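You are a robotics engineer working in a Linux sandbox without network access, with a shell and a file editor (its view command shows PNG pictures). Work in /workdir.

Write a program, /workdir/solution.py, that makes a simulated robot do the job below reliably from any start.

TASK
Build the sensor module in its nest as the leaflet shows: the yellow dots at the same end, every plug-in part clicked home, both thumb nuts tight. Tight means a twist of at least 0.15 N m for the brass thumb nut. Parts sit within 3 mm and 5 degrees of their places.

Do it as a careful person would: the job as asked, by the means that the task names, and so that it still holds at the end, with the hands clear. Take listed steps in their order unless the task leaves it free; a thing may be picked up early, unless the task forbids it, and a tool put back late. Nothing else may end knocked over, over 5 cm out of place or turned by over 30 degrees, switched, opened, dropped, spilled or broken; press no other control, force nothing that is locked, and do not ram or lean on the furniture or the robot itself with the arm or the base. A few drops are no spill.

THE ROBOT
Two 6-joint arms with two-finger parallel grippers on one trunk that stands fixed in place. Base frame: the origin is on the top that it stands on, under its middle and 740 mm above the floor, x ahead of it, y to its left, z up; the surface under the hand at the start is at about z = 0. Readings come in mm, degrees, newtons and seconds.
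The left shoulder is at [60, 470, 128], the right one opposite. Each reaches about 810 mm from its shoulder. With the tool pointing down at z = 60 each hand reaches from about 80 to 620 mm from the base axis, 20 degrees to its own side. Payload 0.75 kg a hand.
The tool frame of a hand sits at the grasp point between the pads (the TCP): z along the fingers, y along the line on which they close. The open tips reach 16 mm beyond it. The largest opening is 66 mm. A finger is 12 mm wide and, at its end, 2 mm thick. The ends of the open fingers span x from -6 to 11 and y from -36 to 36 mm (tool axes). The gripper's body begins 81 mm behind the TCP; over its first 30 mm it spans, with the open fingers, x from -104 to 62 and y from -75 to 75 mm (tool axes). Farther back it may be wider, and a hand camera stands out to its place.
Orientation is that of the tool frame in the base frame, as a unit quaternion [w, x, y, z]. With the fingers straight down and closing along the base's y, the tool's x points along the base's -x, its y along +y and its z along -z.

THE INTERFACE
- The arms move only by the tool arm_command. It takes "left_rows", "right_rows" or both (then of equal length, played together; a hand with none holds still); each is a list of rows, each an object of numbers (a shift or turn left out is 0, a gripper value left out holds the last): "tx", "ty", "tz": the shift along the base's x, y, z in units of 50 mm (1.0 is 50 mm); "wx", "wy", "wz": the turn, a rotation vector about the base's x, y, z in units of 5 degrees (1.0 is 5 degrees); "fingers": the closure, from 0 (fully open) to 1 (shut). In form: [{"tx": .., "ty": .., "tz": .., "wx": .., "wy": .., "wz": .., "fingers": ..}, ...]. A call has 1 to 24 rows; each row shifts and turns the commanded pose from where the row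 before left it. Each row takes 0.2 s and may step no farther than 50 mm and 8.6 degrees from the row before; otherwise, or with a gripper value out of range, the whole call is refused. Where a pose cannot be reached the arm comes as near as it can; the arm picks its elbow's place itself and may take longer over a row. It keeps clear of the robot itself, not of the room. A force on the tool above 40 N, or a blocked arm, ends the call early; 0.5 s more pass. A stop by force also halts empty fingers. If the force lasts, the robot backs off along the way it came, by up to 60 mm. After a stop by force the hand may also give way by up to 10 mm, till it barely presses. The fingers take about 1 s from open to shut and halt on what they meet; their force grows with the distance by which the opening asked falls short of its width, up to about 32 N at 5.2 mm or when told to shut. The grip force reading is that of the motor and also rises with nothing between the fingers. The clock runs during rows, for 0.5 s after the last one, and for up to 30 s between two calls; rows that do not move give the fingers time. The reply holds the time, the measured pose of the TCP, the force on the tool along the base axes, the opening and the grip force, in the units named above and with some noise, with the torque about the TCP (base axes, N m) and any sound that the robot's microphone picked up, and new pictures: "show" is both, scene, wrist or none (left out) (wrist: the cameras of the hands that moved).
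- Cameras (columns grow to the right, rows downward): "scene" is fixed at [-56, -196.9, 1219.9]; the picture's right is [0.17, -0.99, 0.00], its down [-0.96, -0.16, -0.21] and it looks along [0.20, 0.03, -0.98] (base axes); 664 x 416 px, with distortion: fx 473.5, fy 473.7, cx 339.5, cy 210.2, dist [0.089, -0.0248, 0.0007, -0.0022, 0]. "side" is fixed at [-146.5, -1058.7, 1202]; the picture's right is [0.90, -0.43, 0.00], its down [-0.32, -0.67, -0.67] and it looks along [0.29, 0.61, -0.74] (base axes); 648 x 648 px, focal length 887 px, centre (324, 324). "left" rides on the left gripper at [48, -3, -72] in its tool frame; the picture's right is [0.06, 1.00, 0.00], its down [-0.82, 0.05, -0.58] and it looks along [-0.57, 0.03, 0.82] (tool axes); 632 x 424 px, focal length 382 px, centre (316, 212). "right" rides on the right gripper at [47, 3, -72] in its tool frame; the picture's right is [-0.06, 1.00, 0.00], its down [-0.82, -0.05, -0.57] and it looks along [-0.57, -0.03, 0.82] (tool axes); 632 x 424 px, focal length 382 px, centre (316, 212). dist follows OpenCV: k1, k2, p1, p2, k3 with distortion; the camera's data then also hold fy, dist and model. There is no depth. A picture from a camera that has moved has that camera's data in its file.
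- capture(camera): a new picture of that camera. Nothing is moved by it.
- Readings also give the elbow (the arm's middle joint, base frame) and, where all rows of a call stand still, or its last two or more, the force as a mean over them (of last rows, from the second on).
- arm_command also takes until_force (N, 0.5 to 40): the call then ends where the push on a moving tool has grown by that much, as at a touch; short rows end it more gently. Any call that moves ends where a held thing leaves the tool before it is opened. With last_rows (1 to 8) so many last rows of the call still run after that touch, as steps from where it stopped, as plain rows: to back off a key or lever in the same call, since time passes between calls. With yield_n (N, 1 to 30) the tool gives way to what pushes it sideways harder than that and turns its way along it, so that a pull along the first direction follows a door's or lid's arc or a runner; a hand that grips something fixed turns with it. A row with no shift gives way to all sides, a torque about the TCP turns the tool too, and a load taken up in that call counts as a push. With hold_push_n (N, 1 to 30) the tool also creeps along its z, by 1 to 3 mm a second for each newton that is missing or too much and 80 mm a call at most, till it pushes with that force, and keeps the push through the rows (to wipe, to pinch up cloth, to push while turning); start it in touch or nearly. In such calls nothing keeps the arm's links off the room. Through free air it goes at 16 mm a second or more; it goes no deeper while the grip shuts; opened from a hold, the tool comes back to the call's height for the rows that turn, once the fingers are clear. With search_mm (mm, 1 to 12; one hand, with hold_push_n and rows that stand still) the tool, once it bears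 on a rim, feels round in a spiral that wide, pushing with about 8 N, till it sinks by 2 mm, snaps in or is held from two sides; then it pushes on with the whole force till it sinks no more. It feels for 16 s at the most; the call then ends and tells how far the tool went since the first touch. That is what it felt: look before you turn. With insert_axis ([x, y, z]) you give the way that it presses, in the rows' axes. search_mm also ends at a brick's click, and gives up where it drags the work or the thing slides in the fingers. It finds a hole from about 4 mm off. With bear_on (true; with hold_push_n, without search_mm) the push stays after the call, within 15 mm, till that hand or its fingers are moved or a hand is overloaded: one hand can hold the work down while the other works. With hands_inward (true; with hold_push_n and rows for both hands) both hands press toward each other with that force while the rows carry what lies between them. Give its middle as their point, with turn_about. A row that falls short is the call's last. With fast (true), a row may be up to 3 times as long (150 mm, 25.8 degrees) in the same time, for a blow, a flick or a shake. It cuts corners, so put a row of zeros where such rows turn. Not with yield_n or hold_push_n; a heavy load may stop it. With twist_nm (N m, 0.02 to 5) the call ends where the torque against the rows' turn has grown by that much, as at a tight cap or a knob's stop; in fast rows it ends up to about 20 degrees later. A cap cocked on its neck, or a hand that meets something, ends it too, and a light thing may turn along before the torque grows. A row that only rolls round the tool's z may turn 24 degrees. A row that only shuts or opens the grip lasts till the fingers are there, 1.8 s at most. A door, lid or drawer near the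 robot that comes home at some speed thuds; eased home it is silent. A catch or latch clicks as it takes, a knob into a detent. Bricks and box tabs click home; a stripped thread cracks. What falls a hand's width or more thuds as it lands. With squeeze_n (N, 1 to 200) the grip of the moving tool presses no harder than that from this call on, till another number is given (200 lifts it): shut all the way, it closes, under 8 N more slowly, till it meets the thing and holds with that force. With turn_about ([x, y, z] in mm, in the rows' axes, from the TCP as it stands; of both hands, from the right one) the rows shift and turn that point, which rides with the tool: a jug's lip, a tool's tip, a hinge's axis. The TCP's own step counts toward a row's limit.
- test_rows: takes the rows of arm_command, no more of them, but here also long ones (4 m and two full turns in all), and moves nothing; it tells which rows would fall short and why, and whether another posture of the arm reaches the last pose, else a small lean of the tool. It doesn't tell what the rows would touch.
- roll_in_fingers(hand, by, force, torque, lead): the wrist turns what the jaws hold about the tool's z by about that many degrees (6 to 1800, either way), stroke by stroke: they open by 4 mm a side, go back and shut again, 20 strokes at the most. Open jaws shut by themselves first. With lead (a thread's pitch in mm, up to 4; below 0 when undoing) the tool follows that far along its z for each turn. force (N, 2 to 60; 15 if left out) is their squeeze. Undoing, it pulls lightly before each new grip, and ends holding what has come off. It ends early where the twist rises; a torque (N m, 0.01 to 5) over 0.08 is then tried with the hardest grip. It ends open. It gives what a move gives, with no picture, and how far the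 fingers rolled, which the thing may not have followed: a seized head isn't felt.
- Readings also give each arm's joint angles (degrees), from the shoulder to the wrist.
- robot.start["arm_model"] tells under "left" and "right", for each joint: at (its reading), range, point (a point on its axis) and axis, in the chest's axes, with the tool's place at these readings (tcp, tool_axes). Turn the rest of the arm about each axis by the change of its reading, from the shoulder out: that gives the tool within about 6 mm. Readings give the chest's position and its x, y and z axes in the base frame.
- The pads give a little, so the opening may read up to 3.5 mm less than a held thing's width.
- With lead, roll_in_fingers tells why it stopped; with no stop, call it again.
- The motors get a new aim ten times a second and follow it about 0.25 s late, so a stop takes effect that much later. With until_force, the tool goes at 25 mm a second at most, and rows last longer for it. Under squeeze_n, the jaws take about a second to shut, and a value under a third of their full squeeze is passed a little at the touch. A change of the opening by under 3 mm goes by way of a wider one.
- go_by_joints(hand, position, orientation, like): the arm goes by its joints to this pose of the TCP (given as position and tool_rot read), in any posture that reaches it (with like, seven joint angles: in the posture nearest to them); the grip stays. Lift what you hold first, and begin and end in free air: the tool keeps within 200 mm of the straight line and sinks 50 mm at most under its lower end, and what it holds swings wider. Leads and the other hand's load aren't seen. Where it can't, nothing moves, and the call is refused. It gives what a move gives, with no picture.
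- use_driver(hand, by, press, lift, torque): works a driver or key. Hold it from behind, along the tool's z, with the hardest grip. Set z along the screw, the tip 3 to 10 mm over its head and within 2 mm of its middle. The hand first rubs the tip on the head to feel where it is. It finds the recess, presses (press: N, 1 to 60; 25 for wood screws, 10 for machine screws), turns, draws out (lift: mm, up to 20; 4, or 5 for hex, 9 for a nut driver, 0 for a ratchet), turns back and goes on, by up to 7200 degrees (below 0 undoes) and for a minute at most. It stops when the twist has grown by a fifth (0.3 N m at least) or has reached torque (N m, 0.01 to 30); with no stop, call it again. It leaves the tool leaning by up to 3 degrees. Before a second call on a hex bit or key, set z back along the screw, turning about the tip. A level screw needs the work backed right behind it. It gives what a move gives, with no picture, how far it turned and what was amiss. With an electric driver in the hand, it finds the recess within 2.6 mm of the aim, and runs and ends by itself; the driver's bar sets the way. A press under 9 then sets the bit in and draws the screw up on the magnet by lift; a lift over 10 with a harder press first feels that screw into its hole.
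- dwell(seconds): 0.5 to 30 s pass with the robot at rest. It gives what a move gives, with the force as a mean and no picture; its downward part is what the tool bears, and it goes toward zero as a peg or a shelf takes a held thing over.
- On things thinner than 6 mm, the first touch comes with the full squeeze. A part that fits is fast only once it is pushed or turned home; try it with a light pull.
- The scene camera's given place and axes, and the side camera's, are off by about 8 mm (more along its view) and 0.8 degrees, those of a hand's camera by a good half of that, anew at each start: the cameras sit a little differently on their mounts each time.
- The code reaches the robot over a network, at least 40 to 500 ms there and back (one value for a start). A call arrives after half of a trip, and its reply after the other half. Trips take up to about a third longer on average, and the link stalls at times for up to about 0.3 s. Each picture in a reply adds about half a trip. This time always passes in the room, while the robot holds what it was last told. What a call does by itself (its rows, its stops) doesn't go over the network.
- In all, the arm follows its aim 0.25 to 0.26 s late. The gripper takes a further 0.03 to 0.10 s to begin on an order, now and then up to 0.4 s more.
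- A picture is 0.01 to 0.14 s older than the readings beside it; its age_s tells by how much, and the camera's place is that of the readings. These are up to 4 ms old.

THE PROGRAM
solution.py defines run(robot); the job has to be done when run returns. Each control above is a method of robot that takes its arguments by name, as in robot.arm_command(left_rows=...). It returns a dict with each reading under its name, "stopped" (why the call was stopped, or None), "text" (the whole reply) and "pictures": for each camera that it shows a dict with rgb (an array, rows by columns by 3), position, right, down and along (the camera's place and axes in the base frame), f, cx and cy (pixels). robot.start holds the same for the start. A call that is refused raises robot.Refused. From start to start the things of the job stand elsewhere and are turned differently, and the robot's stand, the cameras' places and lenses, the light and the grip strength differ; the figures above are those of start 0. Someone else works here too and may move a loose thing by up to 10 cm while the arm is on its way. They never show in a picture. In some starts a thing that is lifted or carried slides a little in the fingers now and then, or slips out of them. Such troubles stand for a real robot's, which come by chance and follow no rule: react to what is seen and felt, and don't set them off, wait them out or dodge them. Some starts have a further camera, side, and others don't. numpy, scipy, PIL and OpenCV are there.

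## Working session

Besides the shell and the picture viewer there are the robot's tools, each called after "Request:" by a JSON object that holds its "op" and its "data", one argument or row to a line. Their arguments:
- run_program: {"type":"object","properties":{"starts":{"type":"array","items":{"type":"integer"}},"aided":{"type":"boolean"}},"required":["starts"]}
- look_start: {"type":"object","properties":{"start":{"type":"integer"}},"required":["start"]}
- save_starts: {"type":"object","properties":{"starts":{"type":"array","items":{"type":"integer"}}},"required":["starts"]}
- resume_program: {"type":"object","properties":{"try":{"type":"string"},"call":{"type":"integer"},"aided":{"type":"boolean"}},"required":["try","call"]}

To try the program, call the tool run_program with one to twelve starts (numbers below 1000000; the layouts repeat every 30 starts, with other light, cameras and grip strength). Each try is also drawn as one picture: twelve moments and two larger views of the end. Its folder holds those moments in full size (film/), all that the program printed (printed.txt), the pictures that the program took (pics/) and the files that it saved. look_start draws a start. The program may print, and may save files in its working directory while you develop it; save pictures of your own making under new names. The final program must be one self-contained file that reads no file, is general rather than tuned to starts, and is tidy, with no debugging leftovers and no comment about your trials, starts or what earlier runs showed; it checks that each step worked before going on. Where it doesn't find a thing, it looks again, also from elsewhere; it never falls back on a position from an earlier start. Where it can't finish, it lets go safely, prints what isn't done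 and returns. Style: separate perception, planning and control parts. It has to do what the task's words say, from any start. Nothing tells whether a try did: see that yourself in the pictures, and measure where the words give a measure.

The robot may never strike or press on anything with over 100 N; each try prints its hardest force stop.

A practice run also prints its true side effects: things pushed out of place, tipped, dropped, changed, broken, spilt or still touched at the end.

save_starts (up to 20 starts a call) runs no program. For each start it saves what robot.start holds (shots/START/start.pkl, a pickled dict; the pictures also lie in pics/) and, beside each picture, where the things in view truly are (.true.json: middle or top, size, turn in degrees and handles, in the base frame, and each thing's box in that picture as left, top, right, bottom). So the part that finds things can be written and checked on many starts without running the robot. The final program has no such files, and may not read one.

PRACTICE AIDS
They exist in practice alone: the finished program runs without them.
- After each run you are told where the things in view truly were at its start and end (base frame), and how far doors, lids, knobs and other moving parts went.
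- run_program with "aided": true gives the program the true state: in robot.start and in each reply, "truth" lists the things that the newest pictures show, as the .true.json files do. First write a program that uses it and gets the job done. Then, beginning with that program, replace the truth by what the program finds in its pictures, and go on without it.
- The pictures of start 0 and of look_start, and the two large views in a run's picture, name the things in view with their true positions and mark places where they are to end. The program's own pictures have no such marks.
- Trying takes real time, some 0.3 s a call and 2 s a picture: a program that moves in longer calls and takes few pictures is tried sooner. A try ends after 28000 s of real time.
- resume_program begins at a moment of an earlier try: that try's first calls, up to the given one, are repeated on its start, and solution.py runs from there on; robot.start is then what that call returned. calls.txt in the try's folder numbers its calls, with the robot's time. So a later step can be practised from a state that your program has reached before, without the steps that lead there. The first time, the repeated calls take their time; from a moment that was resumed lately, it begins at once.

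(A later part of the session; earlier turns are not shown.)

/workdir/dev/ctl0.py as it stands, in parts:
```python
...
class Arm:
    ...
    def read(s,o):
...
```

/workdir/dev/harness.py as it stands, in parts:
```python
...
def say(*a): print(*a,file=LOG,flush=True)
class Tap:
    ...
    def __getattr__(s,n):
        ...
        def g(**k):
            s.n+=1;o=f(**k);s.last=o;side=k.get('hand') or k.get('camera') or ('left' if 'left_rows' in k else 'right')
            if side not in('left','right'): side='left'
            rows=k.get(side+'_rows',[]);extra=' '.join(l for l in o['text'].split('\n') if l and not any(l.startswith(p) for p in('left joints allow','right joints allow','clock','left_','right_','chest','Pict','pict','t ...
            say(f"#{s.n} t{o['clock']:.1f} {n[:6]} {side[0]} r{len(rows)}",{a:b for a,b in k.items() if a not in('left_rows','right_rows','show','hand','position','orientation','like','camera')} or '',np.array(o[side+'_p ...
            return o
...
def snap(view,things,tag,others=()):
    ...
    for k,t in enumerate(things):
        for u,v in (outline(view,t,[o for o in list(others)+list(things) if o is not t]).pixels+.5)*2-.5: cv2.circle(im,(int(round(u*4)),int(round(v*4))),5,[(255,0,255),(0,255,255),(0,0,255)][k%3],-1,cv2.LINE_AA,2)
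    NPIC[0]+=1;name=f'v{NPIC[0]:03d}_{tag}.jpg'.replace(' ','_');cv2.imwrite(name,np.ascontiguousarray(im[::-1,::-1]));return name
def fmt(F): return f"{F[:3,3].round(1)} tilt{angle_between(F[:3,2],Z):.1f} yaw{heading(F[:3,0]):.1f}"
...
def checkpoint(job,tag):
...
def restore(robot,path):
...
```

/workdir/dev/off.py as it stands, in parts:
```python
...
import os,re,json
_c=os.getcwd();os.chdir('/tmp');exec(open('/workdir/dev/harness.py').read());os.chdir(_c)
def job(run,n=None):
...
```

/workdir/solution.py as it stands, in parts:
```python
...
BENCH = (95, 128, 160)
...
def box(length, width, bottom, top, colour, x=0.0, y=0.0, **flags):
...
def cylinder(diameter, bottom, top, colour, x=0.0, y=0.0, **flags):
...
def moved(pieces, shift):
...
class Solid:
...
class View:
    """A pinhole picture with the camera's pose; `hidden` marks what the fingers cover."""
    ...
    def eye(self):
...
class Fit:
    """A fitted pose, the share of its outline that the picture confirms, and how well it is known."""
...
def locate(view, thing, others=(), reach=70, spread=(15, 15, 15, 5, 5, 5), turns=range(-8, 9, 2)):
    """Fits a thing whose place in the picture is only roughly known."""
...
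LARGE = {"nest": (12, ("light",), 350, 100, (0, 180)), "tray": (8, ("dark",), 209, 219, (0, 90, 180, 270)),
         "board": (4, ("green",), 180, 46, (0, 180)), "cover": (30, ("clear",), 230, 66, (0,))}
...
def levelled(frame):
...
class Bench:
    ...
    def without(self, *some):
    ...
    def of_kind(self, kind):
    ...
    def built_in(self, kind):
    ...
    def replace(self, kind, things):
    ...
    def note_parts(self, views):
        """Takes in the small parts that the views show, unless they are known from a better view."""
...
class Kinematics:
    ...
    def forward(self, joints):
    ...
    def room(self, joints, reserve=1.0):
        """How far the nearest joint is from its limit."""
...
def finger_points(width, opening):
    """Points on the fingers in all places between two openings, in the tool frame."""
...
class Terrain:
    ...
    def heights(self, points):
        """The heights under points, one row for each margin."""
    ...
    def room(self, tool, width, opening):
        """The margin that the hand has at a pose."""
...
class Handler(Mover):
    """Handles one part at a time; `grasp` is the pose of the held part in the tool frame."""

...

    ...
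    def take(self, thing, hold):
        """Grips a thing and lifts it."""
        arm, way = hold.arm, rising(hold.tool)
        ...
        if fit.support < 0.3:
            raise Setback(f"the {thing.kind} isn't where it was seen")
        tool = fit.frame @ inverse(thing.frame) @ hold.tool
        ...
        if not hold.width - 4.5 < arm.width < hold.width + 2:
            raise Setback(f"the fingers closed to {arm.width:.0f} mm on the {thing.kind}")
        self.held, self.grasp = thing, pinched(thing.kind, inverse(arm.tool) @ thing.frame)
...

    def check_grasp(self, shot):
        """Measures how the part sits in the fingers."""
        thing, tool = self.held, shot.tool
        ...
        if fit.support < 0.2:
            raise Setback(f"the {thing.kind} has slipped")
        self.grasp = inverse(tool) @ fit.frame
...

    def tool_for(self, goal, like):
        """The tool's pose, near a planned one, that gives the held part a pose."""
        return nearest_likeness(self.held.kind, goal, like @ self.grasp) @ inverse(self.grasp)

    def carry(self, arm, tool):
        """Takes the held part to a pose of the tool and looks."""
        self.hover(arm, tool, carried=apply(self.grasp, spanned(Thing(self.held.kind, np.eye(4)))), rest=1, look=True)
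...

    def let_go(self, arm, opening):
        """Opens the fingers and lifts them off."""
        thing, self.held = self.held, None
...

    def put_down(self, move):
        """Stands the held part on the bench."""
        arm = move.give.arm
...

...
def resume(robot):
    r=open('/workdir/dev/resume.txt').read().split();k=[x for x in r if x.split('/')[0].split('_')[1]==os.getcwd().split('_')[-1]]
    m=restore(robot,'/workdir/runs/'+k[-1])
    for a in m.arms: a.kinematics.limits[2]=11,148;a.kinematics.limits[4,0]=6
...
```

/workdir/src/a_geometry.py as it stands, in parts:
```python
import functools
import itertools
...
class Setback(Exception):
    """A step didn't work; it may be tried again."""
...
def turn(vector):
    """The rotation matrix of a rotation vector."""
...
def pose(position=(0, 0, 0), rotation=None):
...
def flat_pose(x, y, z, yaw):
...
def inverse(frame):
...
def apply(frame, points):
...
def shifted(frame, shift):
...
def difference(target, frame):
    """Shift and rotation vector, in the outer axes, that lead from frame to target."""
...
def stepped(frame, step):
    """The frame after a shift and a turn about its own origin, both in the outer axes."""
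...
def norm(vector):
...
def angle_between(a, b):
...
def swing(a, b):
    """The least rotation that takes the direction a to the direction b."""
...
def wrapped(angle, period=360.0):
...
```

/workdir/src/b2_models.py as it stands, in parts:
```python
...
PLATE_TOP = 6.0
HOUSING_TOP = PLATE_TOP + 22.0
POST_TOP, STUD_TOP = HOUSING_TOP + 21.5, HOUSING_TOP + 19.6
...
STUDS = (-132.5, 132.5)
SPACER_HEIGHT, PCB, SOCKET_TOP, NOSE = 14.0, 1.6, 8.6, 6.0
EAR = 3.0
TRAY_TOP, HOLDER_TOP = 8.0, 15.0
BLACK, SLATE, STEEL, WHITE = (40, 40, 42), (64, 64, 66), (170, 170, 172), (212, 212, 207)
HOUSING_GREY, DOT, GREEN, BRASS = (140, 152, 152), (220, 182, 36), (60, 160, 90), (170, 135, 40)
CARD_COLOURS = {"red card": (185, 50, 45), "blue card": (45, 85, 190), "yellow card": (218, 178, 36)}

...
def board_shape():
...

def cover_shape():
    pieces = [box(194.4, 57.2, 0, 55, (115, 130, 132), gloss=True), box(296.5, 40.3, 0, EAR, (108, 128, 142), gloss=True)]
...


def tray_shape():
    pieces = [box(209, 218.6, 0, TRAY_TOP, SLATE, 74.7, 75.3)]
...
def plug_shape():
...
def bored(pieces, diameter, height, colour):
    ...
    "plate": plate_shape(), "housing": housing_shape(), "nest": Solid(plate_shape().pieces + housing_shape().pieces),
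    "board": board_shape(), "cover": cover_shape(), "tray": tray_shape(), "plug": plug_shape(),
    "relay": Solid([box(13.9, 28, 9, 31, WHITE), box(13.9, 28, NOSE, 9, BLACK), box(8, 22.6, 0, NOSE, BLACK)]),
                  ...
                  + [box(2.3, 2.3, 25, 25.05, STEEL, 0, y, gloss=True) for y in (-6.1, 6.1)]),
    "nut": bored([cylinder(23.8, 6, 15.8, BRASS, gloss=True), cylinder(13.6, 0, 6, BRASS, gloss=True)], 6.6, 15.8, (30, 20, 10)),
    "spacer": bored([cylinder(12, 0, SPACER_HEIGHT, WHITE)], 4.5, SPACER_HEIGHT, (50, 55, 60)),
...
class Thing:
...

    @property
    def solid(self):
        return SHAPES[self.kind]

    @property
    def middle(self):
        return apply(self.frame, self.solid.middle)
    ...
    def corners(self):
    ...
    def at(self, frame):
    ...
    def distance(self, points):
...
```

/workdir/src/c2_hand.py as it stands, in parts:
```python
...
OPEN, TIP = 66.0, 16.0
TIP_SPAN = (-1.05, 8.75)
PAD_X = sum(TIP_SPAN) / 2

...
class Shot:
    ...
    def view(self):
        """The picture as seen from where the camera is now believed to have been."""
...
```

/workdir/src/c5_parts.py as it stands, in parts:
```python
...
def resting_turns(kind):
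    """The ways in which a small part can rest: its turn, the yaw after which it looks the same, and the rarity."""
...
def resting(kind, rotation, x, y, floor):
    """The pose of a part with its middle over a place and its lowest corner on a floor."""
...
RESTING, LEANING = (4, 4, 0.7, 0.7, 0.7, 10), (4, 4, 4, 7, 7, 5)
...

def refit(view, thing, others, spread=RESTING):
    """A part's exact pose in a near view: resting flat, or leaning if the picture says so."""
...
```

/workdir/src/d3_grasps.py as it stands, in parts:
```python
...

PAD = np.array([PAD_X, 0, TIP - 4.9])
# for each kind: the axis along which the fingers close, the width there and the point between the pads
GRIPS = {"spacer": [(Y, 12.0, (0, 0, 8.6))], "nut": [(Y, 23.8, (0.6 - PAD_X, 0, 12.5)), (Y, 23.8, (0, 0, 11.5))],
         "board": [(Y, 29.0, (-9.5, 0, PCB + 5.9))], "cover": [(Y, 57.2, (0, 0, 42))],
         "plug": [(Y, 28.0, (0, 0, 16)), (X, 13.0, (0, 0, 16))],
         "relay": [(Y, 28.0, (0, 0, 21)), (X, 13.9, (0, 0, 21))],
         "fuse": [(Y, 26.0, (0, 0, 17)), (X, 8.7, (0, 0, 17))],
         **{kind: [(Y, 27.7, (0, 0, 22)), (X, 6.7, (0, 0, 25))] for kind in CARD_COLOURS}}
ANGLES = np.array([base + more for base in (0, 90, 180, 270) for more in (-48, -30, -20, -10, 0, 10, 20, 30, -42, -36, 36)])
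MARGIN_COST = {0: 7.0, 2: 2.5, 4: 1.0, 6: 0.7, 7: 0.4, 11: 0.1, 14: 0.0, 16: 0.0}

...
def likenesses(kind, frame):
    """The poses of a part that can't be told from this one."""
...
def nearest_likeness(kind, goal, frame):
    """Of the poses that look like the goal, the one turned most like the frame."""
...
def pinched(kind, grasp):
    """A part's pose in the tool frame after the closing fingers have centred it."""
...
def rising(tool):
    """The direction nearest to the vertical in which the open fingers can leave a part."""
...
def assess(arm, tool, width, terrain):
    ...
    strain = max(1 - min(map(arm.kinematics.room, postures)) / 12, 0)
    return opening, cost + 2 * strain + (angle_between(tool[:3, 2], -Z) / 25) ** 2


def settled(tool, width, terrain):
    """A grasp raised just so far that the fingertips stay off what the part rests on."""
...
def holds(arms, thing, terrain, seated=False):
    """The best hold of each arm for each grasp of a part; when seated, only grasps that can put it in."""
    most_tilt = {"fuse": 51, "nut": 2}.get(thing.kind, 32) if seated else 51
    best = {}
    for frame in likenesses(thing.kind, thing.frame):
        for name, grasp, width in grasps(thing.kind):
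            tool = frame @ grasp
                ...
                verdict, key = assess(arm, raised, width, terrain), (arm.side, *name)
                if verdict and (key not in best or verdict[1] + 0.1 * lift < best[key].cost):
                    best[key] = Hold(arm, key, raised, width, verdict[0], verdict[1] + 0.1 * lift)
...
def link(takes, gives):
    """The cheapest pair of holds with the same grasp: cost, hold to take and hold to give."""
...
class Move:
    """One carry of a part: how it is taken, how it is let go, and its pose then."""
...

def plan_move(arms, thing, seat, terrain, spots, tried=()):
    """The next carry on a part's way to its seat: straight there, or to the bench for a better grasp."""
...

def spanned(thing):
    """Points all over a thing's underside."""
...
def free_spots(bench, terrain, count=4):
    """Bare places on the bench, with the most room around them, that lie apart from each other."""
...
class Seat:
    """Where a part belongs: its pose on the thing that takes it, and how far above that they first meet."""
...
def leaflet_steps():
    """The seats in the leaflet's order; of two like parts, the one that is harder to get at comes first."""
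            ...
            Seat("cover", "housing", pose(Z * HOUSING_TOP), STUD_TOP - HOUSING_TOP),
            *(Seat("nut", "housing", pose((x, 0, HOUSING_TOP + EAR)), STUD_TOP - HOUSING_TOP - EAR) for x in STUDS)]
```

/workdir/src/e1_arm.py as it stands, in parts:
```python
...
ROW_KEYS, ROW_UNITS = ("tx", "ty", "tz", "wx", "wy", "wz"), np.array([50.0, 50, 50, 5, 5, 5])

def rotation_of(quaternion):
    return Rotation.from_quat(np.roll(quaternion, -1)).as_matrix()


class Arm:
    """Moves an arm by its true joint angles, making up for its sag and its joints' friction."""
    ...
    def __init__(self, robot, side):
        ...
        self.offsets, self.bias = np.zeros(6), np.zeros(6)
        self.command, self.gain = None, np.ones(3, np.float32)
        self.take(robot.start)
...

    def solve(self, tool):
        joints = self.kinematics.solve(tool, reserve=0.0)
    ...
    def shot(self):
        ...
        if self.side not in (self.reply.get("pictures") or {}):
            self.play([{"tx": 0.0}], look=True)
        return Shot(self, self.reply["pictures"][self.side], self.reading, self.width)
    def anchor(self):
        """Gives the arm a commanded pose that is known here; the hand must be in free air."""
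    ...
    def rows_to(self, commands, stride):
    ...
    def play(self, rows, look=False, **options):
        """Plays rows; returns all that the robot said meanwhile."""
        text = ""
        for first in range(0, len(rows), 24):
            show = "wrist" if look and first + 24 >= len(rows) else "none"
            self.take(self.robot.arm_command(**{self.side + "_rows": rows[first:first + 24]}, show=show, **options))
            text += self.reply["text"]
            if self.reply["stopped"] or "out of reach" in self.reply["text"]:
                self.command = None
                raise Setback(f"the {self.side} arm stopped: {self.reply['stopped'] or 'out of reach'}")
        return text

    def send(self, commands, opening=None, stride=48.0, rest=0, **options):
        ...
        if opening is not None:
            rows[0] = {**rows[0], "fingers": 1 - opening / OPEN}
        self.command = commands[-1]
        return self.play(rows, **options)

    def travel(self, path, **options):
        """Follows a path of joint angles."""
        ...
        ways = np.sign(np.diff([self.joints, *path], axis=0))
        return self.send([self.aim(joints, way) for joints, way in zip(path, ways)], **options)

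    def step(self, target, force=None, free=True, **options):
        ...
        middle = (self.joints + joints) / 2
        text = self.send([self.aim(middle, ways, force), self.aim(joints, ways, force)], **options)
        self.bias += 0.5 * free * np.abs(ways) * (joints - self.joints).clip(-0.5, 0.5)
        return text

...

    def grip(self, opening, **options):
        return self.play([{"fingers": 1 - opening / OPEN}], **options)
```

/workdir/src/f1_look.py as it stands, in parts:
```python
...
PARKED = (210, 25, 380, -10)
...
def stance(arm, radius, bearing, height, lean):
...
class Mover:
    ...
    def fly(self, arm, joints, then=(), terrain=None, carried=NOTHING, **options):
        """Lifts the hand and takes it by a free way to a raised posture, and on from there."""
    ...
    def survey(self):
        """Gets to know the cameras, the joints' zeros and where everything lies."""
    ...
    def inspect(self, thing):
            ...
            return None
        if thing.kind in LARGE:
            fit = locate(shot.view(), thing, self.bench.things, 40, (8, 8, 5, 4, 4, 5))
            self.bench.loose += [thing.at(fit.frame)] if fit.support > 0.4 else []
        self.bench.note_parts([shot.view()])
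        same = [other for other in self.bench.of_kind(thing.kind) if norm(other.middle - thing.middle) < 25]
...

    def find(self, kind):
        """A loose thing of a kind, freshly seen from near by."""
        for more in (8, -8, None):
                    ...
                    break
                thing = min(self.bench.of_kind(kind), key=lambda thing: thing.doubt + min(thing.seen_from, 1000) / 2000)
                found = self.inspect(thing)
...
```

View /tmp/m.png

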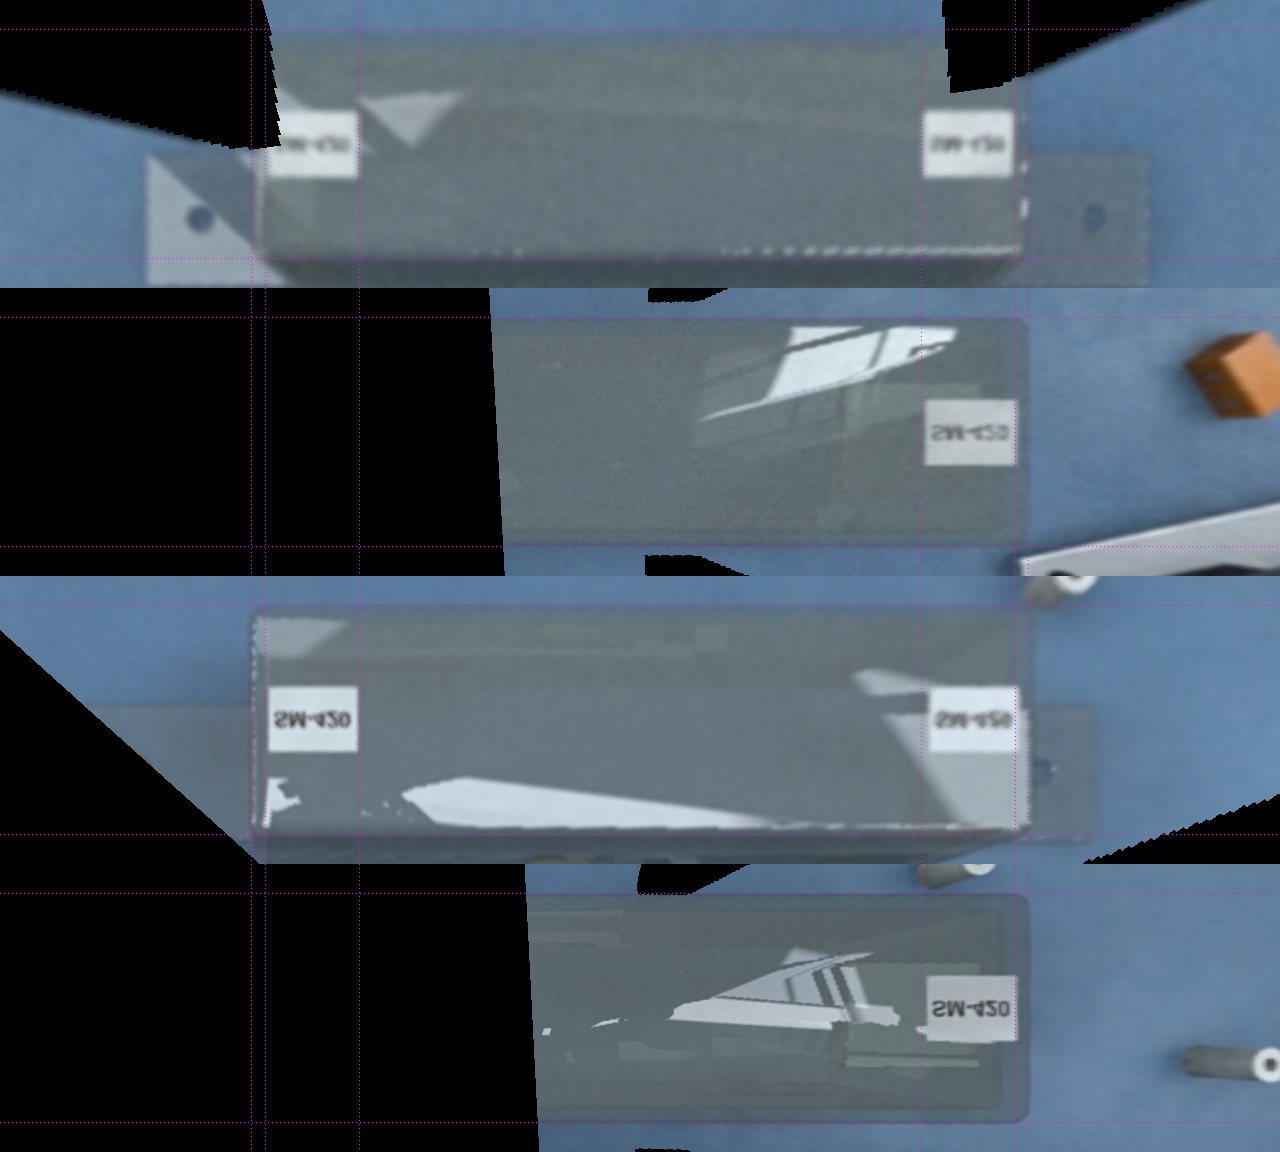

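```bash
cd /workdir && cp -r src bak/src03 && python3 - <<'P'
def sub(f,a,b,n=1):
    s=open(f).read();assert s.count(a)>=1,(f,a);open(f,'w').write(s.replace(a,b) if n==0 else s.replace(a,b,n))
f='src/b2_models.py'
s=open(f).read();i=s.index('def cover_shape');j=s.index('def tray_shape')
s=s[:i]+'''def hood_pieces():
    return [box(194.2, 57.4, 0, 53.6, SMOKY, gloss=True), box(191.4, 54.6, 53.6, 55, SMOKY, gloss=True),
            *(box(22.6, 16.3, 55, 55.05, WHITE, x) for x in (-81.9, 81.9))]


def cover_shape():
    ears = box(296.5, 40.3, 0, EAR, (108, 128, 142), gloss=True)
    return Solid(hood_pieces() + [ears] + [cylinder(7.5, EAR, EAR + 0.05, BENCH, x) for x in STUDS])


def module_shape():
    """The housing with the cover on it."""
    pieces = [box(194.2, 56.6, PLATE_TOP, HOUSING_TOP, SMOKY), box(296.3, 40.8, PLATE_TOP, HOUSING_TOP + EAR, SMOKY)]
    pieces += [cylinder(5.6, HOUSING_TOP, STUD_TOP, (200, 200, 205), x) for x in STUDS]
    return Solid(pieces + moved(hood_pieces(), Z * HOUSING_TOP))


'''+s[j:]
s=s.replace('CARD_COLOURS = {','SMOKY = (115, 130, 132)\nCARD_COLOURS = {',1).replace('EAR = 3.0','EAR, THREAD_TOP = 3.0, HOUSING_TOP + 11.0')
s=s.replace('''    "board": board_shape(), "cover": cover_shape(), "tray": tray_shape(), "plug": plug_shape(),''','''    "board": board_shape(), "cover": cover_shape(), "module": module_shape(), "tray": tray_shape(),
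    "plug": plug_shape(),''')
s=s.replace('''    "nut": bored([cylinder(23.8, 6, 15.8, BRASS, gloss=True), cylinder(13.6, 0, 6, BRASS, gloss=True)], 6.6, 15.8, (30, 20, 10)),''','''    "nut": bored([cylinder(23.4, 7.7, 14.8, BRASS, gloss=True), cylinder(13.6, 0, 7.7, BRASS, gloss=True),
                  cylinder(21, 14.8, 16, BRASS, gloss=True, traced=False)], 6.6, 16, (30, 20, 10)),''')
open(f,'w').write(s)

f='src/c5_parts.py'
s=open(f).read();i=s.index('def refit')
s=s[:i]+'''def refit(view, thing, others):
    """A part's exact pose in a near view: resting as it was, or leaning if the picture says so."""
    flat = fit_thing(view, thing, RESTING, others, reaches=(18, 9, 5, 4))
    leaning = fit_thing(view, thing.at(flat.frame), LEANING, others, reaches=(10, 6, 4))
    if leaning.support < flat.support + 0.04 or angle_between(leaning.frame[2, :3], flat.frame[2, :3]) < 3:
        return flat
    sight = thing.middle - view.eye
    sunk = thing.corners[:, 2].min() - thing.at(leaning.frame).corners[:, 2].min()
    leaning.frame = shifted(leaning.frame, sight * max(sunk, 0) / sight[2])
    return leaning


HELD_FAST, SLID = (0.6, 0.2, 0.4, 0.4, 0.5, 0.6), (4.0, 0.4, 4.0, 2.0, 10.0, 4.0)


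def fit_in_hand(view, thing, tool, others):
    """A held part's pose: where the fingers took it, unless the picture shows that it has slid or turned."""
    pivot = tool @ pose(PAD)
    fast = fit_thing(view, thing, HELD_FAST, others, pivot, (8, 5, 4))
    slid = fit_thing(view, thing, SLID, others, pivot, (24, 12, 6, 4))
    for shift, angle in ((6, 0), (0, 20), (0, -20), (12, 0), (4, 40), (4, -40)):
        if max(fast.support, slid.support) < 0.3:
            guess = shifted(pivot @ pose(rotation=turn(Y * angle)) @ inverse(pivot) @ thing.frame, -Z * shift)
            other = fit_thing(view, thing.at(guess), SLID, others, pivot, (24, 12, 6, 4))
            slid = other if other.support > slid.support + 0.05 else slid
    return slid if slid.support > fast.support + 0.07 else fast
'''
open(f,'w').write(s)
sub('src/c2_hand.py','PAD_X = sum(TIP_SPAN) / 2','PAD = np.array([sum(TIP_SPAN) / 2, 0, TIP - 4.9])')

f='src/d3_grasps.py'
sub(f,'PAD = np.array([PAD_X, 0, TIP - 4.9])\n','')
sub(f,'"nut": [(Y, 23.8, (0.6 - PAD_X, 0, 12.5)), (Y, 23.8, (0, 0, 11.5))],','"nut": [(Y, 24.0, (0.6 - PAD[0], 0, 13.0)), (Y, 24.0, (0, 0, 12.0))],')
sub(f,'''    for frame in likenesses(thing.kind, thing.frame):
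        for name''','''    frames = likenesses(thing.kind, thing.frame)
    for frame in [thing.frame, thing.frame @ flat_pose(0, 0, 0, 180)] if screwed else frames:
        for name''')
sub(f,'''    best = {}
''','''    screwed, best = seated and thing.kind == "nut", {}
''')
sub(f,'''                if verdict and (key not in best''','''                if verdict and screwed and abs(arm.kinematics.solve(raised)[5]) > 170 - STROKE / 2:
                    continue
                if verdict and (key not in best''')
sub(f,'MARGIN_COST = ','STROKE = 64.0\nMARGIN_COST = ')
s=open(f).read();i=s.index('def plan_move');j=s.index('def spanned')
s=s[:i]+'''def plan_move(arms, kind, takes, seat, terrain, spots, straight=True):
    """The next carry on a part's way to its seat: straight there, or to the bench for a better grasp."""
    seats = holds(arms, Thing(kind, seat), terrain, seated=True)
    cost, take, give = link(takes, seats) if straight else (np.inf, None, None)
    plans = [(cost, Move(take, give, seat, True))]
    stages = []
    turns = [entry for entry in resting_turns(kind) if entry[2] < 3]
    for level, rests in enumerate((turns[:1], turns[1:]) if kind not in LARGE else (turns[:1],)):
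        if min(plan[0] for plan in plans) < 5 + 14 * level + 4 * (kind == "fuse"):
            break
        for (rotation, period, _), spot in itertools.product(rests, spots):
            for yaw in range(0, 360 if kind == "board" else period, 30):
                frame = resting(kind, turn(Z * yaw) @ rotation, *spot, 0.0)
                if terrain.heights(spanned(Thing(kind, frame)))[3].max() == 0:
                    gives = holds(arms, Thing(kind, frame), terrain)
                    stages.append((link(gives, seats)[0] + 4, gives, frame))
        useful = sorted(stages, key=lambda stage: stage[0])[:30]
        for rest, gives, frame in stages:
            rest = min([rest] + [link(gives, onward)[0] + 4 + later for later, onward, _ in useful])
            cost, take, give = link(takes, gives)
            plans.append((cost + rest, Move(take, give, frame, False)))
    cost, move = min(plans, key=lambda plan: plan[0])
    if not np.isfinite(cost):
        raise Setback(f"no grasp brings the {kind} to its place")
    return move


'''+s[j:]
s=s.replace('''Seat("nut", "housing", pose((x, 0, HOUSING_TOP + EAR)), STUD_TOP - HOUSING_TOP - EAR)''','''Seat("nut", "module", pose((x, 0, THREAD_TOP)), STUD_TOP - THREAD_TOP)''')
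open(f,'w').write(s)

f='src/e1_arm.py'
sub(f,'''        self.command, self.gain = None, np.ones(3, np.float32)''','''        self.command, self.gain, self.heard = None, np.ones(3, np.float32), ""''')
sub(f,'''        """Plays rows; returns all that the robot said meanwhile."""
        text = ""
''','''        """Plays rows and notes what is heard meanwhile."""
''')
sub(f,'''            text += self.reply["text"]
''','''            self.heard += "".join(line for line in self.reply["text"].splitlines() if line.startswith("heard"))
''')
sub(f,'''or 'out of reach'}")
        return text
''','''or 'out of reach'}")
''')
s=open(f).read()
s=s.replace('        return self.play(','        self.play(').replace('        return self.send(','        self.send(').replace('text = self.send(','self.send(').replace('''clip(-0.5, 0.5)
        return text''','clip(-0.5, 0.5)')
s=s.replace('''    def grip(self, opening, **options):
        self.play([{"fingers": 1 - opening / OPEN}], **options)''','''    def roll_rows(self, angle):
        """Rows that turn the hand about its own axis and nothing else."""
        count = int(abs(angle) / 23.5) + 1
        step = self.kinematics.forward(self.command)[:3, 2] * angle / count
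        self.command = self.command + np.r_[np.zeros(5), angle * self.kinematics.signs[5]]
        return [dict(zip(ROW_KEYS[3:], (step / ROW_UNITS[3:]).tolist()))] * count

    def grip(self, opening, **options):
        self.play([fingers_row(opening)], **options)''')
s=s.replace('{**rows[0], "fingers": 1 - opening / OPEN}','{**rows[0], **fingers_row(opening)}').replace('[{"tx": 0.0}]','[STILL]')
s=s.replace('''

def rotation_of''','''STILL = {"tx": 0.0}


def fingers_row(opening):
    return {"fingers": 1 - min(opening, OPEN) / OPEN}


def rotation_of''',1)
open(f,'w').write(s)

f='src/f1_look.py'
sub(f,'''        if thing.kind in LARGE:
            fit = locate(shot.view(), thing, self.bench.things, 40, (8, 8, 5, 4, 4, 5))
            self.bench.loose += [thing.at(fit.frame)] if fit.support > 0.4 else []
        self.bench.note_parts([shot.view()])''','''        view = shot.view()
        if thing.kind in LARGE:
            fit = locate(view, thing, self.bench.things, 40, (8, 8, 5, 4, 4, 5) if thing.kind == "board" else RESTING)
            self.bench.loose += [thing.at(fit.frame)] if fit.support > 0.35 else []
        for tray in self.bench.of_kind("tray"):
            if tray.distance(thing.middle)[0] < 40:
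                fit = fit_thing(view, tray, (4, 4, 0.3, 0.1, 0.1, 2), self.bench.things, reaches=(16, 8, 4))
                tray.frame = levelled(fit.frame) if fit.support > 0.3 else tray.frame
        self.bench.note_parts([view])''')
sub(f,'''    def find(self, kind):
        """A loose thing of a kind, freshly seen from near by."""''','''    def find(self, kind, awkward=()):
        """A loose thing of a kind, freshly seen from near by; those at awkward places are left for last."""
        def reluctance(thing):
            return thing.doubt + min(thing.seen_from, 1000) / 2000 + sum(norm(thing.middle - place) < 15 for place in awkward)
''')
sub(f,'key=lambda thing: thing.doubt + min(thing.seen_from, 1000) / 2000)','key=reluctance)')
P
cat > src/f2_handle.py <<'P'
# =============================================================================
# Control: taking parts, carrying them and putting them down
# =============================================================================

class Handler(Mover):
    """Handles one part at a time; `grasp` is the pose of the held part in the tool frame."""

    def __init__(self, robot):
        super().__init__(robot)
        self.held = self.hold = self.grasp = None

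    def reach(self, arm, target, tolerance=0.4, tries=3):
        """Steps to a pose until the readings show it; height counts less than the sideways miss."""
        for _ in range(tries):
            arm.step(target)
            miss = difference(target, arm.tool)
            if norm(miss[:3] * [1, 1, 0.4]) < tolerance and norm(miss[3:]) < 1.5 * tolerance:
                break

    def take(self, thing, hold):
        """Grips a thing and lifts it."""
        arm, way = hold.arm, rising(hold.tool)
        tips = apply(hold.tool, finger_points(hold.width, hold.opening))[:, 2].min()
        top = apply(thing.frame, GRIPS[thing.kind][0][2])[2] + 5 if thing.kind in LARGE else thing.corners[:, 2].max()
        height = max(top, tips + 10) + 10 + 10 * (thing.kind == "cover") - tips
        self.hover(arm, shifted(hold.tool, way * height), opening=hold.opening, rest=1, look=True)
        fit = refit(arm.shot().view(), thing, self.bench.without(thing))
        if fit.support < 0.3:
            raise Setback(f"the {thing.kind} isn't where it was seen")
        if thing.kind != "cover" or norm(thing.at(fit.frame).middle - thing.middle) > 4:
            frame = nearest_likeness(thing.kind, fit.frame, thing.frame)
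            hold, thing.frame = replace(hold, tool=frame @ inverse(thing.frame) @ hold.tool), frame
        tool = settled(hold.tool, hold.width, self.terrain(thing))
        self.reach(arm, shifted(tool, way * (height - 6)), 0.8, 2)
        self.reach(arm, tool, 0.7, 2)
        arm.grip(0.0)
        if not hold.width - 4.5 < arm.width < hold.width + 2:
            raise Setback(f"the fingers closed to {arm.width:.0f} mm on the {thing.kind}")
        self.held, self.hold, self.grasp = thing, hold, pinched(thing.kind, inverse(arm.tool) @ thing.frame)
        self.bench.loose.remove(thing)
        thing.light = 1.0 if thing.kind in LARGE else 0.65
        arm.travel([arm.solve(shifted(tool, way * 30))], stride=12, rest=1, look=True)
        self.check_grasp(arm.shot())

    def still_holding(self):
        return self.hold.arm.width > self.hold.width - 4.5

    def check_grasp(self, shot):
        """Measures how the part sits in the fingers."""
        thing, tool = self.held, shot.tool
        thing.frame = tool @ self.grasp
        fit = fit_in_hand(shot.view(), thing, tool, self.bench.things) if self.still_holding() else Fit(tool)
        if fit.support < 0.2:
            raise Setback(f"the {thing.kind} has slipped")
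        self.grasp, thing.frame = inverse(tool) @ fit.frame, fit.frame

    def tool_for(self, goal, like):
        """The tool's pose, near a planned one, that gives the held part a pose."""
        return nearest_likeness(self.held.kind, goal, like @ self.grasp) @ inverse(self.grasp)

    def load(self):
        """Points on the held part, in the tool frame."""
        return apply(self.grasp, spanned(Thing(self.held.kind, np.eye(4))))

    def carry(self, arm, tool):
        """Takes the held part to a pose of the tool and looks."""
        self.hover(arm, tool, self.load(), rest=1, look=True)
        return arm.shot()

    def let_go(self, arm, opening):
        """Opens the fingers and lifts them off."""
        thing, self.held = self.held, None
        thing.frame, thing.light = arm.tool @ self.grasp, 1.0
        self.bench.loose.append(thing)
        arm.grip(opening)
        arm.travel([arm.solve(shifted(arm.tool, rising(arm.tool) * 28))], stride=12, rest=1, look=True)
        return thing

    def tool_on_bench(self, move):
        """The tool's pose that rests the held part on the bench, as nearly in the planned way as the hand can."""
        planned, wanted = move.give.tool, self.tool_for(move.goal, move.give.tool)
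        step = difference(wanted, planned)
        tool = stepped(planned, step * min(15 / (norm(step[3:]) + 1e-6), 1))
        lowest = min(apply(tool, self.load())[:, 2].min(),
                     apply(tool, finger_points(move.give.width, move.give.opening))[:, 2].min() - 0.5)
        return shifted(tool, -Z * lowest)

    def put_down(self, move, checked=True):
        """Stands the held part on the bench."""
        arm = move.give.arm
        shot = self.carry(arm, shifted(self.tool_on_bench(move), Z * 22))
        if checked:
            self.check_grasp(shot)
        tool = self.tool_on_bench(move)
        self.reach(arm, shifted(tool, Z * 4), 0.8, 2)
        arm.step(shifted(tool, -Z * 1.5), free=False)
        thing = self.let_go(arm, move.give.opening)
        thing.frame = nearest_likeness(thing.kind, move.goal, thing.frame)
        return thing

    def free_hand(self):
        """After a setback: lets go of what isn't held properly, notes what has fallen, and lifts the hand."""
        arm = self.active
        if self.held is not None and not self.still_holding():
            thing, self.held = self.held, None
            place = apply(arm.tool @ self.grasp, thing.solid.middle)
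            thing.frame, thing.light = shifted(thing.frame, (place - thing.middle) * [1, 1, 0]), 1.0
            thing.frame = shifted(thing.frame, -Z * thing.corners[:, 2].min())
            self.bench.loose.append(thing)
        if self.held is None and arm.width < OPEN - 5:
            arm.grip(arm.width + 8)
        if arm.command is None:
            with contextlib.suppress(Setback):
                arm.play([{"tz": 0.3}] * int(np.clip((150 - arm.tool[2, 3]) / 15, 1, 5)))
            arm.anchor()
P
cat > src/f3_fit.py <<'P'
# =============================================================================
# Control: putting parts in their seats
# =============================================================================

TIGHT = 0.25
# where to try for a seat, from the place that the picture gives: along and across the module
TRIALS = ((0, 0), (0, 0), (1.5, 0), (-1.5, 0), (0, 1.5), (0, -1.5), (3, 0), (-3, 0))


def height_over(arm, home):
    return arm.tool[2, 3] - home[2, 3]


def plumb(arm, home, height):
    """The pose at a height over `home`, but sideways where the tool is now."""
    return shifted(home, (arm.tool - home)[:3, 3] * [1, 1, 0] + Z * height)


class Fitter(Handler):
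    """Puts the held part in its seat; `home` is always the tool's pose with the part seated."""

    def sight(self, shot, seat):
        """The pose of a seat as it shows in a picture."""
        base = self.bench.built_in(seat.on)
        others = [*self.bench.things, *[self.held] * (self.held is not None)]
        pivot = pose((base.frame @ seat.frame)[:3, 3])
        fit = fit_thing(shot.view(), base, (2, 2, 1, 0.4, 0.4, 0.6), others, pivot, (16, 8, 4))
        if fit.support < 0.2:
            raise Setback(f"the place of the {seat.kind} isn't seen")
        return fit.frame @ seat.frame

    def line_up(self, move, seat):
        """Brings the held part over its seat and finds `home` from there. The cover hides its own seat."""
        arm, hover = move.give.arm, seat.entry + (36 if seat.kind == "nut" else 12)
        shot = self.carry(arm, shifted(self.tool_for(move.goal, move.give.tool), Z * hover))
        self.check_grasp(shot)
        move.goal = move.goal if seat.kind == "cover" else self.sight(shot, seat)
        home = self.tool_for(move.goal, arm.tool)
        astray = difference(home, move.give.tool)
        if seat.kind == "nut" and norm(astray[3:5]) > 5 or norm(astray[3:]) > 20 or astray[2] < -4 \
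                or self.terrain().room(shifted(home, Z * 2), move.give.width, move.give.width + 4) < 0:
            raise Setback(f"the {seat.kind} has shifted too far in the fingers")
        return home

    def enter(self, arm, home, seat, aside):
        """Lowers the part at a place; where it bears on a rim, rubs it lightly in a spiral. Tells if it went in."""
        aim = shifted(home, self.bench.built_in(seat.on).frame[:3, :2] @ aside)
        plugged = seat.on == "board"
        deep, inside = max(seat.entry - 9, 0 if plugged else -1), seat.entry - (2.8 if plugged else 4.8)
        self.reach(arm, shifted(aim, Z * (seat.entry + 2.5)))
        arm.trace([(shifted(aim, Z * height), 0) for height in np.linspace(seat.entry, deep, 4)])
        if height_over(arm, home) > inside:
            centre, radius = plumb(arm, home, height_over(arm, home) - 1.5), 2.2 if plugged else 3.0
            spiral = [shifted(centre, radius * min(0.3 + k / 10, 1) * turn(Z * 45 * k)[:, 0]) for k in range(17)]
            arm.trace([(tool, 1.0) for tool in [*spiral, centre]] + [(plumb(arm, home, deep), 0)] * 2)
        return height_over(arm, home) < inside + 1.0 * plugged

    def press(self, arm, home):
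        """Presses the part in its socket harder and harder; tells if it was heard to snap home."""
        start = plumb(arm, home, 0)
        for force in (4, 7, 10, 13, 17):
            if "snap" in arm.heard or force > 7 and height_over(arm, home) > 3.8:
                break
            tool = shifted(start, Z * (height_over(arm, home) - 1.5))
            arm.trace([(tool, force - 1.5), (tool, force)])
        leaning = norm((arm.tool - start)[:2, 3]) > 2.2
        arm.step(arm.tool, free=False)
        if "snap" in arm.heard and leaning:
            arm.grip(self.hold.width + 6)
            arm.step(start, free=False)
            arm.grip(0.0)
            arm.trace([(shifted(arm.tool, -Z), 4), (shifted(arm.tool, -Z), 8)])
            arm.step(arm.tool, free=False)
        return "snap" in arm.heard

    def lower(self, arm, home):
        """Slides the part down its posts or studs; tells if it got to their foot."""
        for _ in range(4):
            arm.trace([(plumb(arm, home, height), 0) for height in np.linspace(height_over(arm, home), -2, 4)[1:]])
            if height_over(arm, home) < 2.5:
                return True
        return False

    def screw_down(self, arm, home):
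        """Turns the nut stroke by stroke, within the room that the cover leaves, until the twist shows it tight."""
        axis = (arm.tool @ self.grasp)[:2, 3]
        start = pose((*axis, home[2, 3] + 1.0), swing(home[:3, 2], -Z) @ home[:3, :3] @ turn(Z * STROKE / 2))
        width, tight = self.hold.width, 0
        nut, self.held = self.held, None
        nut.frame, nut.light = pose((*axis, THREAD_TOP)), 1.0
        arm.play(arm.roll_rows(STROKE / 2) + [STILL])
        for strokes in range(0, 90, 2):
            joints = arm.solve(shifted(start, -Z * min(strokes * STROKE / 400, THREAD_TOP - HOUSING_TOP - EAR)))
            command = arm.aim(joints, 0.5 * np.sign(joints - arm.joints))
            follow = arm.rows_to([command], 48.0)
            arm.command = command
            rows = []
            for _ in range(2):
                rows += [fingers_row(width + 6), *follow, *arm.roll_rows(-STROKE), STILL,
                         fingers_row(width - 3.5), *arm.roll_rows(STROKE), STILL]
                follow = []
            arm.play(rows + [STILL])
            if arm.width < width - 3:
                raise Setback("the fingers lost the nut")
            tight += arm.twist > TIGHT
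            if tight >= 2:
                return
        raise Setback("the nut doesn't get tight")

    def install(self, move, seat):
        """Seats the held part, lets go and makes sure that it is there."""
        arm = move.give.arm
        home = self.line_up(move, seat)
        for aside in TRIALS:
            arm.heard = ""
            entered = self.enter(arm, home, seat, aside) or "snap" in arm.heard
            if not self.still_holding():
                raise Setback(f"the {seat.kind} has slipped")
            if entered and (self.press(arm, home) if seat.on == "board" else self.lower(arm, home)):
                break
            if seat.on == "board" and height_over(arm, home) < 0.5 and norm((arm.tool - home)[:2, 3]) < 2.5:
                break
            arm.travel([arm.solve(plumb(arm, home, seat.entry + 8))], stride=8, rest=1, look=True)
            self.check_grasp(arm.shot())
            home = self.tool_for(move.goal, home)
        else:
            raise Setback(f"the {seat.kind} doesn't go in")
        if seat.kind == "nut":
            self.screw_down(arm, home)
            arm.grip(move.give.opening - 8)
            arm.travel([arm.solve(shifted(home, Z * 45))], stride=12)
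            self.bench.built.append(Thing("nut", shifted(move.goal, -Z * (THREAD_TOP - HOUSING_TOP - EAR))))
            return
        thing = self.let_go(arm, move.give.opening)
        self.confirm(arm.shot(), thing, nearest_likeness(thing.kind, move.goal, thing.frame), seat)

    def confirm(self, shot, thing, goal, seat):
        """Counts a part as built in if a picture shows it in its seat."""
        fit = fit_thing(shot.view(), thing.at(goal), (2, 2, 1, 1.5, 1.5, 2), self.bench.without(thing))
        miss = difference(fit.frame @ pose(thing.solid.middle), goal @ pose(thing.solid.middle))
        if fit.support < 0.27 or norm(miss[:2]) > 4 or miss[2] > 3:
            raise Setback(f"the {seat.kind} doesn't sit right")
        self.bench.loose.remove(thing)
        base = self.bench.built_in(seat.on)
        if seat.kind == "cover":
            self.bench.built = [Thing("module", base.frame)]
        else:
            self.bench.built.append(thing.at(base.frame @ seat.frame))
P
cat > src/g_job.py <<'P'
# =============================================================================
# The job
# =============================================================================

class Job(Fitter):
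    def __init__(self, robot):
        super().__init__(robot)
        self.steps = leaflet_steps()

    def plan(self, thing, takes, seat, straight=True):
        terrain = self.terrain(thing)
        goal = self.bench.built_in(seat.on).frame @ seat.frame
        return plan_move(self.arms, thing.kind, takes, goal, terrain, free_spots(self.bench, terrain), straight)

    def bring(self, thing, seat, failed):
        """Brings a part to its seat, by way of the bench where it must be grasped anew."""
        for _ in range(4):
            takes = holds(self.arms, thing, self.terrain(thing))
            for key, hold in takes.items():
                hold.cost += 2.0 * sum(key[:2] == other[:2] and abs(wrapped(key[2] - other[2])) < 7 for other in failed)
            move = self.plan(thing, takes, seat)
            if move.final and seat.kind == "cover":
                self.hover(move.give.arm, shifted(move.give.tool, Z * 80), opening=OPEN, rest=1, look=True)
                move.goal = self.sight(move.give.arm.shot(), seat)
            failed.append(move.take.key)
            self.take(thing, move.take)
            failed.pop()
            if move.final:
                return self.install(move, seat)
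            thing = self.put_down(move)
        raise Setback(f"the {thing.kind} doesn't come to rest as planned")

    def recover(self, seat):
        """Leaves the working hand empty and free; a part that it still holds goes back on the bench."""
        for _ in range(3):
            with contextlib.suppress(Setback, self.robot.Refused):
                self.free_hand()
                if self.held is not None:
                    self.put_down(self.plan(self.held, {self.hold.key: self.hold}, seat, straight=False), checked=False)
                return
        raise LookupError("the hand can't be freed")

    def fill(self, seat):
        """Does one step of the leaflet, trying again after setbacks."""
        failed, awkward = [], []
        for _ in range(10):
            try:
                thing = self.find(seat.kind, awkward)
                awkward.append(thing.middle)
                return self.bring(thing, seat, failed)
            except (Setback, self.robot.Refused) as setback:
                print(f"{seat.kind}: {setback}")
                self.recover(seat)
        raise LookupError(f"the {seat.kind} can't be put in")

    def build(self):
        self.survey()
        while self.steps:
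            self.fill(self.steps[0])
            self.steps.pop(0)

    def finish(self):
        """Takes the hands clear of the work."""
        self.free_hand()
        self.fly(self.active, stance(self.active, *PARKED))


def run(robot):
    job = Job(robot)
    try:
        job.build()
    except (LookupError, Setback) as trouble:
        print(f"Stopped: {trouble}. Not done: {', '.join(seat.kind for seat in job.steps)}.")
    job.finish()
P
sed -i 's/^import functools/import contextlib\nimport functools/' src/a_geometry.py
python3 - <<'P'
def sub(f,a,b,n=1):
    s=open(f).read();assert s.count(a)>=1,(f,a);open(f,'w').write(s.replace(a,b) if n==0 else s.replace(a,b,n))
sub('/workdir/src/e1_arm.py','''    def solve(self, tool):''','''    @property
    def twist(self):
        """The torque (N m) against a turn of the hand about its own axis."""
        return float(-np.dot(self.reply[self.side + "_moment"], self.tool[:3, 2]))

    def solve(self, tool):''')
sub('/workdir/dev/harness.py','''            return o
''','''            if o.get('pictures'):
                os.makedirs('shots',exist_ok=True);pickle.dump({**o,'pictures':{c:{**p,'rgb':cv2.imencode('.png',p['rgb'])[1]} for c,p in o['pictures'].items()}},open(f'shots/{s.n}.pkl','wb'))
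            return o
''')
sub('/workdir/dev/harness.py',"o['stopped'] or '',extra)","*(['Mz',o[side+'_moment'][2]] if abs(o[side+'_moment'][2])>0 and len(rows)>20 and 'fingers' in rows[0] and len(rows[0])==1 else []),o['stopped'] or '',extra)")
sub('/workdir/dev/harness.py',"cv2.imwrite(name,np.ascontiguousarray(im[::-1,::-1]))","cv2.imwrite(name,np.ascontiguousarray(im[::-1,::-1]),[1,85])")
P
cat > dev/spy.py <<'P'
def true(job,kind,near):
    T=[t for t in job.robot.last.get('truth',[]) if kind.split()[0] in t['name'] and 'rest' not in t['name'] and 'kit' not in t['name']]
    if T: t=min(T,key=lambda t:norm(np.array(t['centre'])-near));say('  TRUE',t['centre'],'tilt',t['tilt'],'yaw',t['yaw'],t['foot_top_z'])
JOB=[None]
def _spy():
    g=globals();ft=g['fit_thing']
    def note(tag,view,thing,f,others,pv):
        d=difference(inverse(pv)@f.frame@inverse(thing.frame)@pv,np.eye(4));name=snap(view,[Thing(thing.kind,f.frame)],tag+'_'+thing.kind,[o for o in others if o is not thing])
        say('  fit',tag,thing.kind,f'sup{f.support:.2f} n{f.count}',d.round(1),name)
        pickle.dump(dict(n=JOB[0].robot.n,frame=view.frame,thing=(thing.kind,thing.frame,thing.light),others=[(o.kind,o.frame) for o in others if o is not thing],result=f.frame,pivot=pv),open('shots/'+name[:4]+'.fit','wb'))
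    def fit_thing(view,thing,spread,others=(),pivot=None,reaches=(12,6,4)):
        f=ft(view,thing,spread,others,pivot,reaches);caller=sys._getframe(1).f_code.co_name
        if caller not in('identify','locate','refit','fit_in_hand'): note(caller,view,thing,f,others,pose(thing.middle) if pivot is None else pivot)
        if caller=='confirm': true(JOB[0],thing.kind,thing.middle)
        return f
    g['fit_thing']=fit_thing;rf=g['refit'];ih=g['fit_in_hand']
    def refit(view,thing,others):
        f=rf(view,thing,others);note('refit',view,thing,f,others,pose(thing.middle));return f
    def fit_in_hand(view,thing,tool,others):
        f=ih(view,thing,tool,others);note('hand',view,thing,f,others,tool@pose(PAD));true(JOB[0],thing.kind,thing.middle);return f
    g['refit']=refit;g['fit_in_hand']=fit_in_hand;st=Arm.step
    def step(s,target,*a,**k): st(s,target,*a,**k);say('     miss',difference(s.tool,target))
    Arm.step=step;pm=g['plan_move'];tr=Arm.trace;HOME=[np.eye(4)]
    def trace(s,stations,**k): tr(s,stations,**k);say('     miss',difference(s.tool,HOME[0]),'H')
    Arm.trace=trace;en=Fitter.enter
    def enter(s,arm,home,seat,aside): HOME[0]=home;r=en(s,arm,home,seat,aside);say('  ENTER',aside,r,difference(arm.tool,home)[:3].round(1));return r
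    Fitter.enter=enter
    def plan_move(*a,**k):
        t=time.process_time();m=pm(*a,**k);say('  plan',m.take.key[0],*map(int,m.take.key[1:]),'final' if m.final else fmt(m.goal),f'cost{m.take.cost:.1f}+{m.give.cost:.1f} open{m.take.opening:.0f},{m.give.opening:.0f} tilt{angle_between(m.take.tool[:3,2],-Z):.0f},{angle_between(m.give.tool[:3,2],-Z):.0f} cpu{time.process_time()-t:.1f}');return m
    g['plan_move']=plan_move;fi=Job.fill;fd=Job.find;ins=Job.inspect;rc=Job.recover
    def fill(s,seat): JOB[0]=s;checkpoint(s,seat.kind);say('=====',seat.kind,f"t{s.robot.last['clock']:.0f}");fi(s,seat)
    def inspect(s,thing):
        r=ins(s,thing);a=s.active
        name=snap(a.shot().view(),[t for t in s.bench.loose if t.kind!='tray' and norm(t.middle-thing.middle)<200],'inspect_'+thing.kind)
        say('  inspected',thing.kind,r and (fmt(r.frame),round(r.doubt,2)),'was',thing.middle.round(),name);true(s,thing.kind,thing.middle);return r
    def recover(s,seat): say('SETBACK',sys.exc_info()[1]);rc(s,seat)
    Job.fill=fill;Job.inspect=inspect;Job.recover=recover
_spy()
P
cat > dev/drive.py <<'P'
def run(robot):
    S=int(os.getcwd().split('start')[-1]);cfg={};exec(open('/workdir/dev/cfg.py').read(),globals(),cfg)
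    if robot.start['clock']>0: m=restore(robot,'/workdir/runs/'+cfg['RESUME'][S]);m.survey=lambda:None
    else: m=Job(Tap(robot));m.steps=cfg['STEPS'](m.steps,S)
    JOB[0]=m
    try: m.build();m.finish();say('DONE')
    except Exception as e: say(traceback.format_exc());print(repr(e),'left',[s.kind for s in m.steps])
P
cat > dev/cfg.py <<'P'
RESUME={}
STEPS=lambda s,S:s[13:15]
P
python3 - <<'P'
s=open('/workdir/dev/drive.py').read().replace(";m.survey=lambda:None",";Job.survey=lambda s:None");open('/workdir/dev/drive.py','w').write(s)
P
./mk.sh dev/harness.py dev/spy.py dev/drive.py; python3 -m pyflakes solution.py 2>&1 | head
cat > /tmp/t.py <<'P'
import sys;sys.path.insert(0,'/workdir/dev')
from lib import *
d=pickle.load(open('/tmp/d.pkl','rb'));prev=None
for r,rgb,fr,fo,c,h,f in d['cover']:
    v=View(rgb,fr,fo,c);v.hidden=h;f=levelled(f);g=fit_thing(v,Thing('cover',f),RESTING);print(r,round(g.support,2),g.frame[:3,3])
P
python3 /tmp/t.py
```

```text
python3.13: No module named pyflakes
020_start10 0.57 [ 399.59 -422.17    0.13]
020_start10 0.52 [ 398.01 -423.02   -1.12]
020_start9 0.58 [ 385.39 -162.95    1.33]
020_start9 0.52 [ 387.44 -164.47    1.53]
020_start1 0.57 [ 323.37 -478.02    0.69]
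020_start1 0.42 [ 322.63 -478.67   -0.53]
020_start4 0.7 [ 476.67 -393.47    0.16]
020_start4 0.61 [ 478.11 -392.76   -0.93]
```

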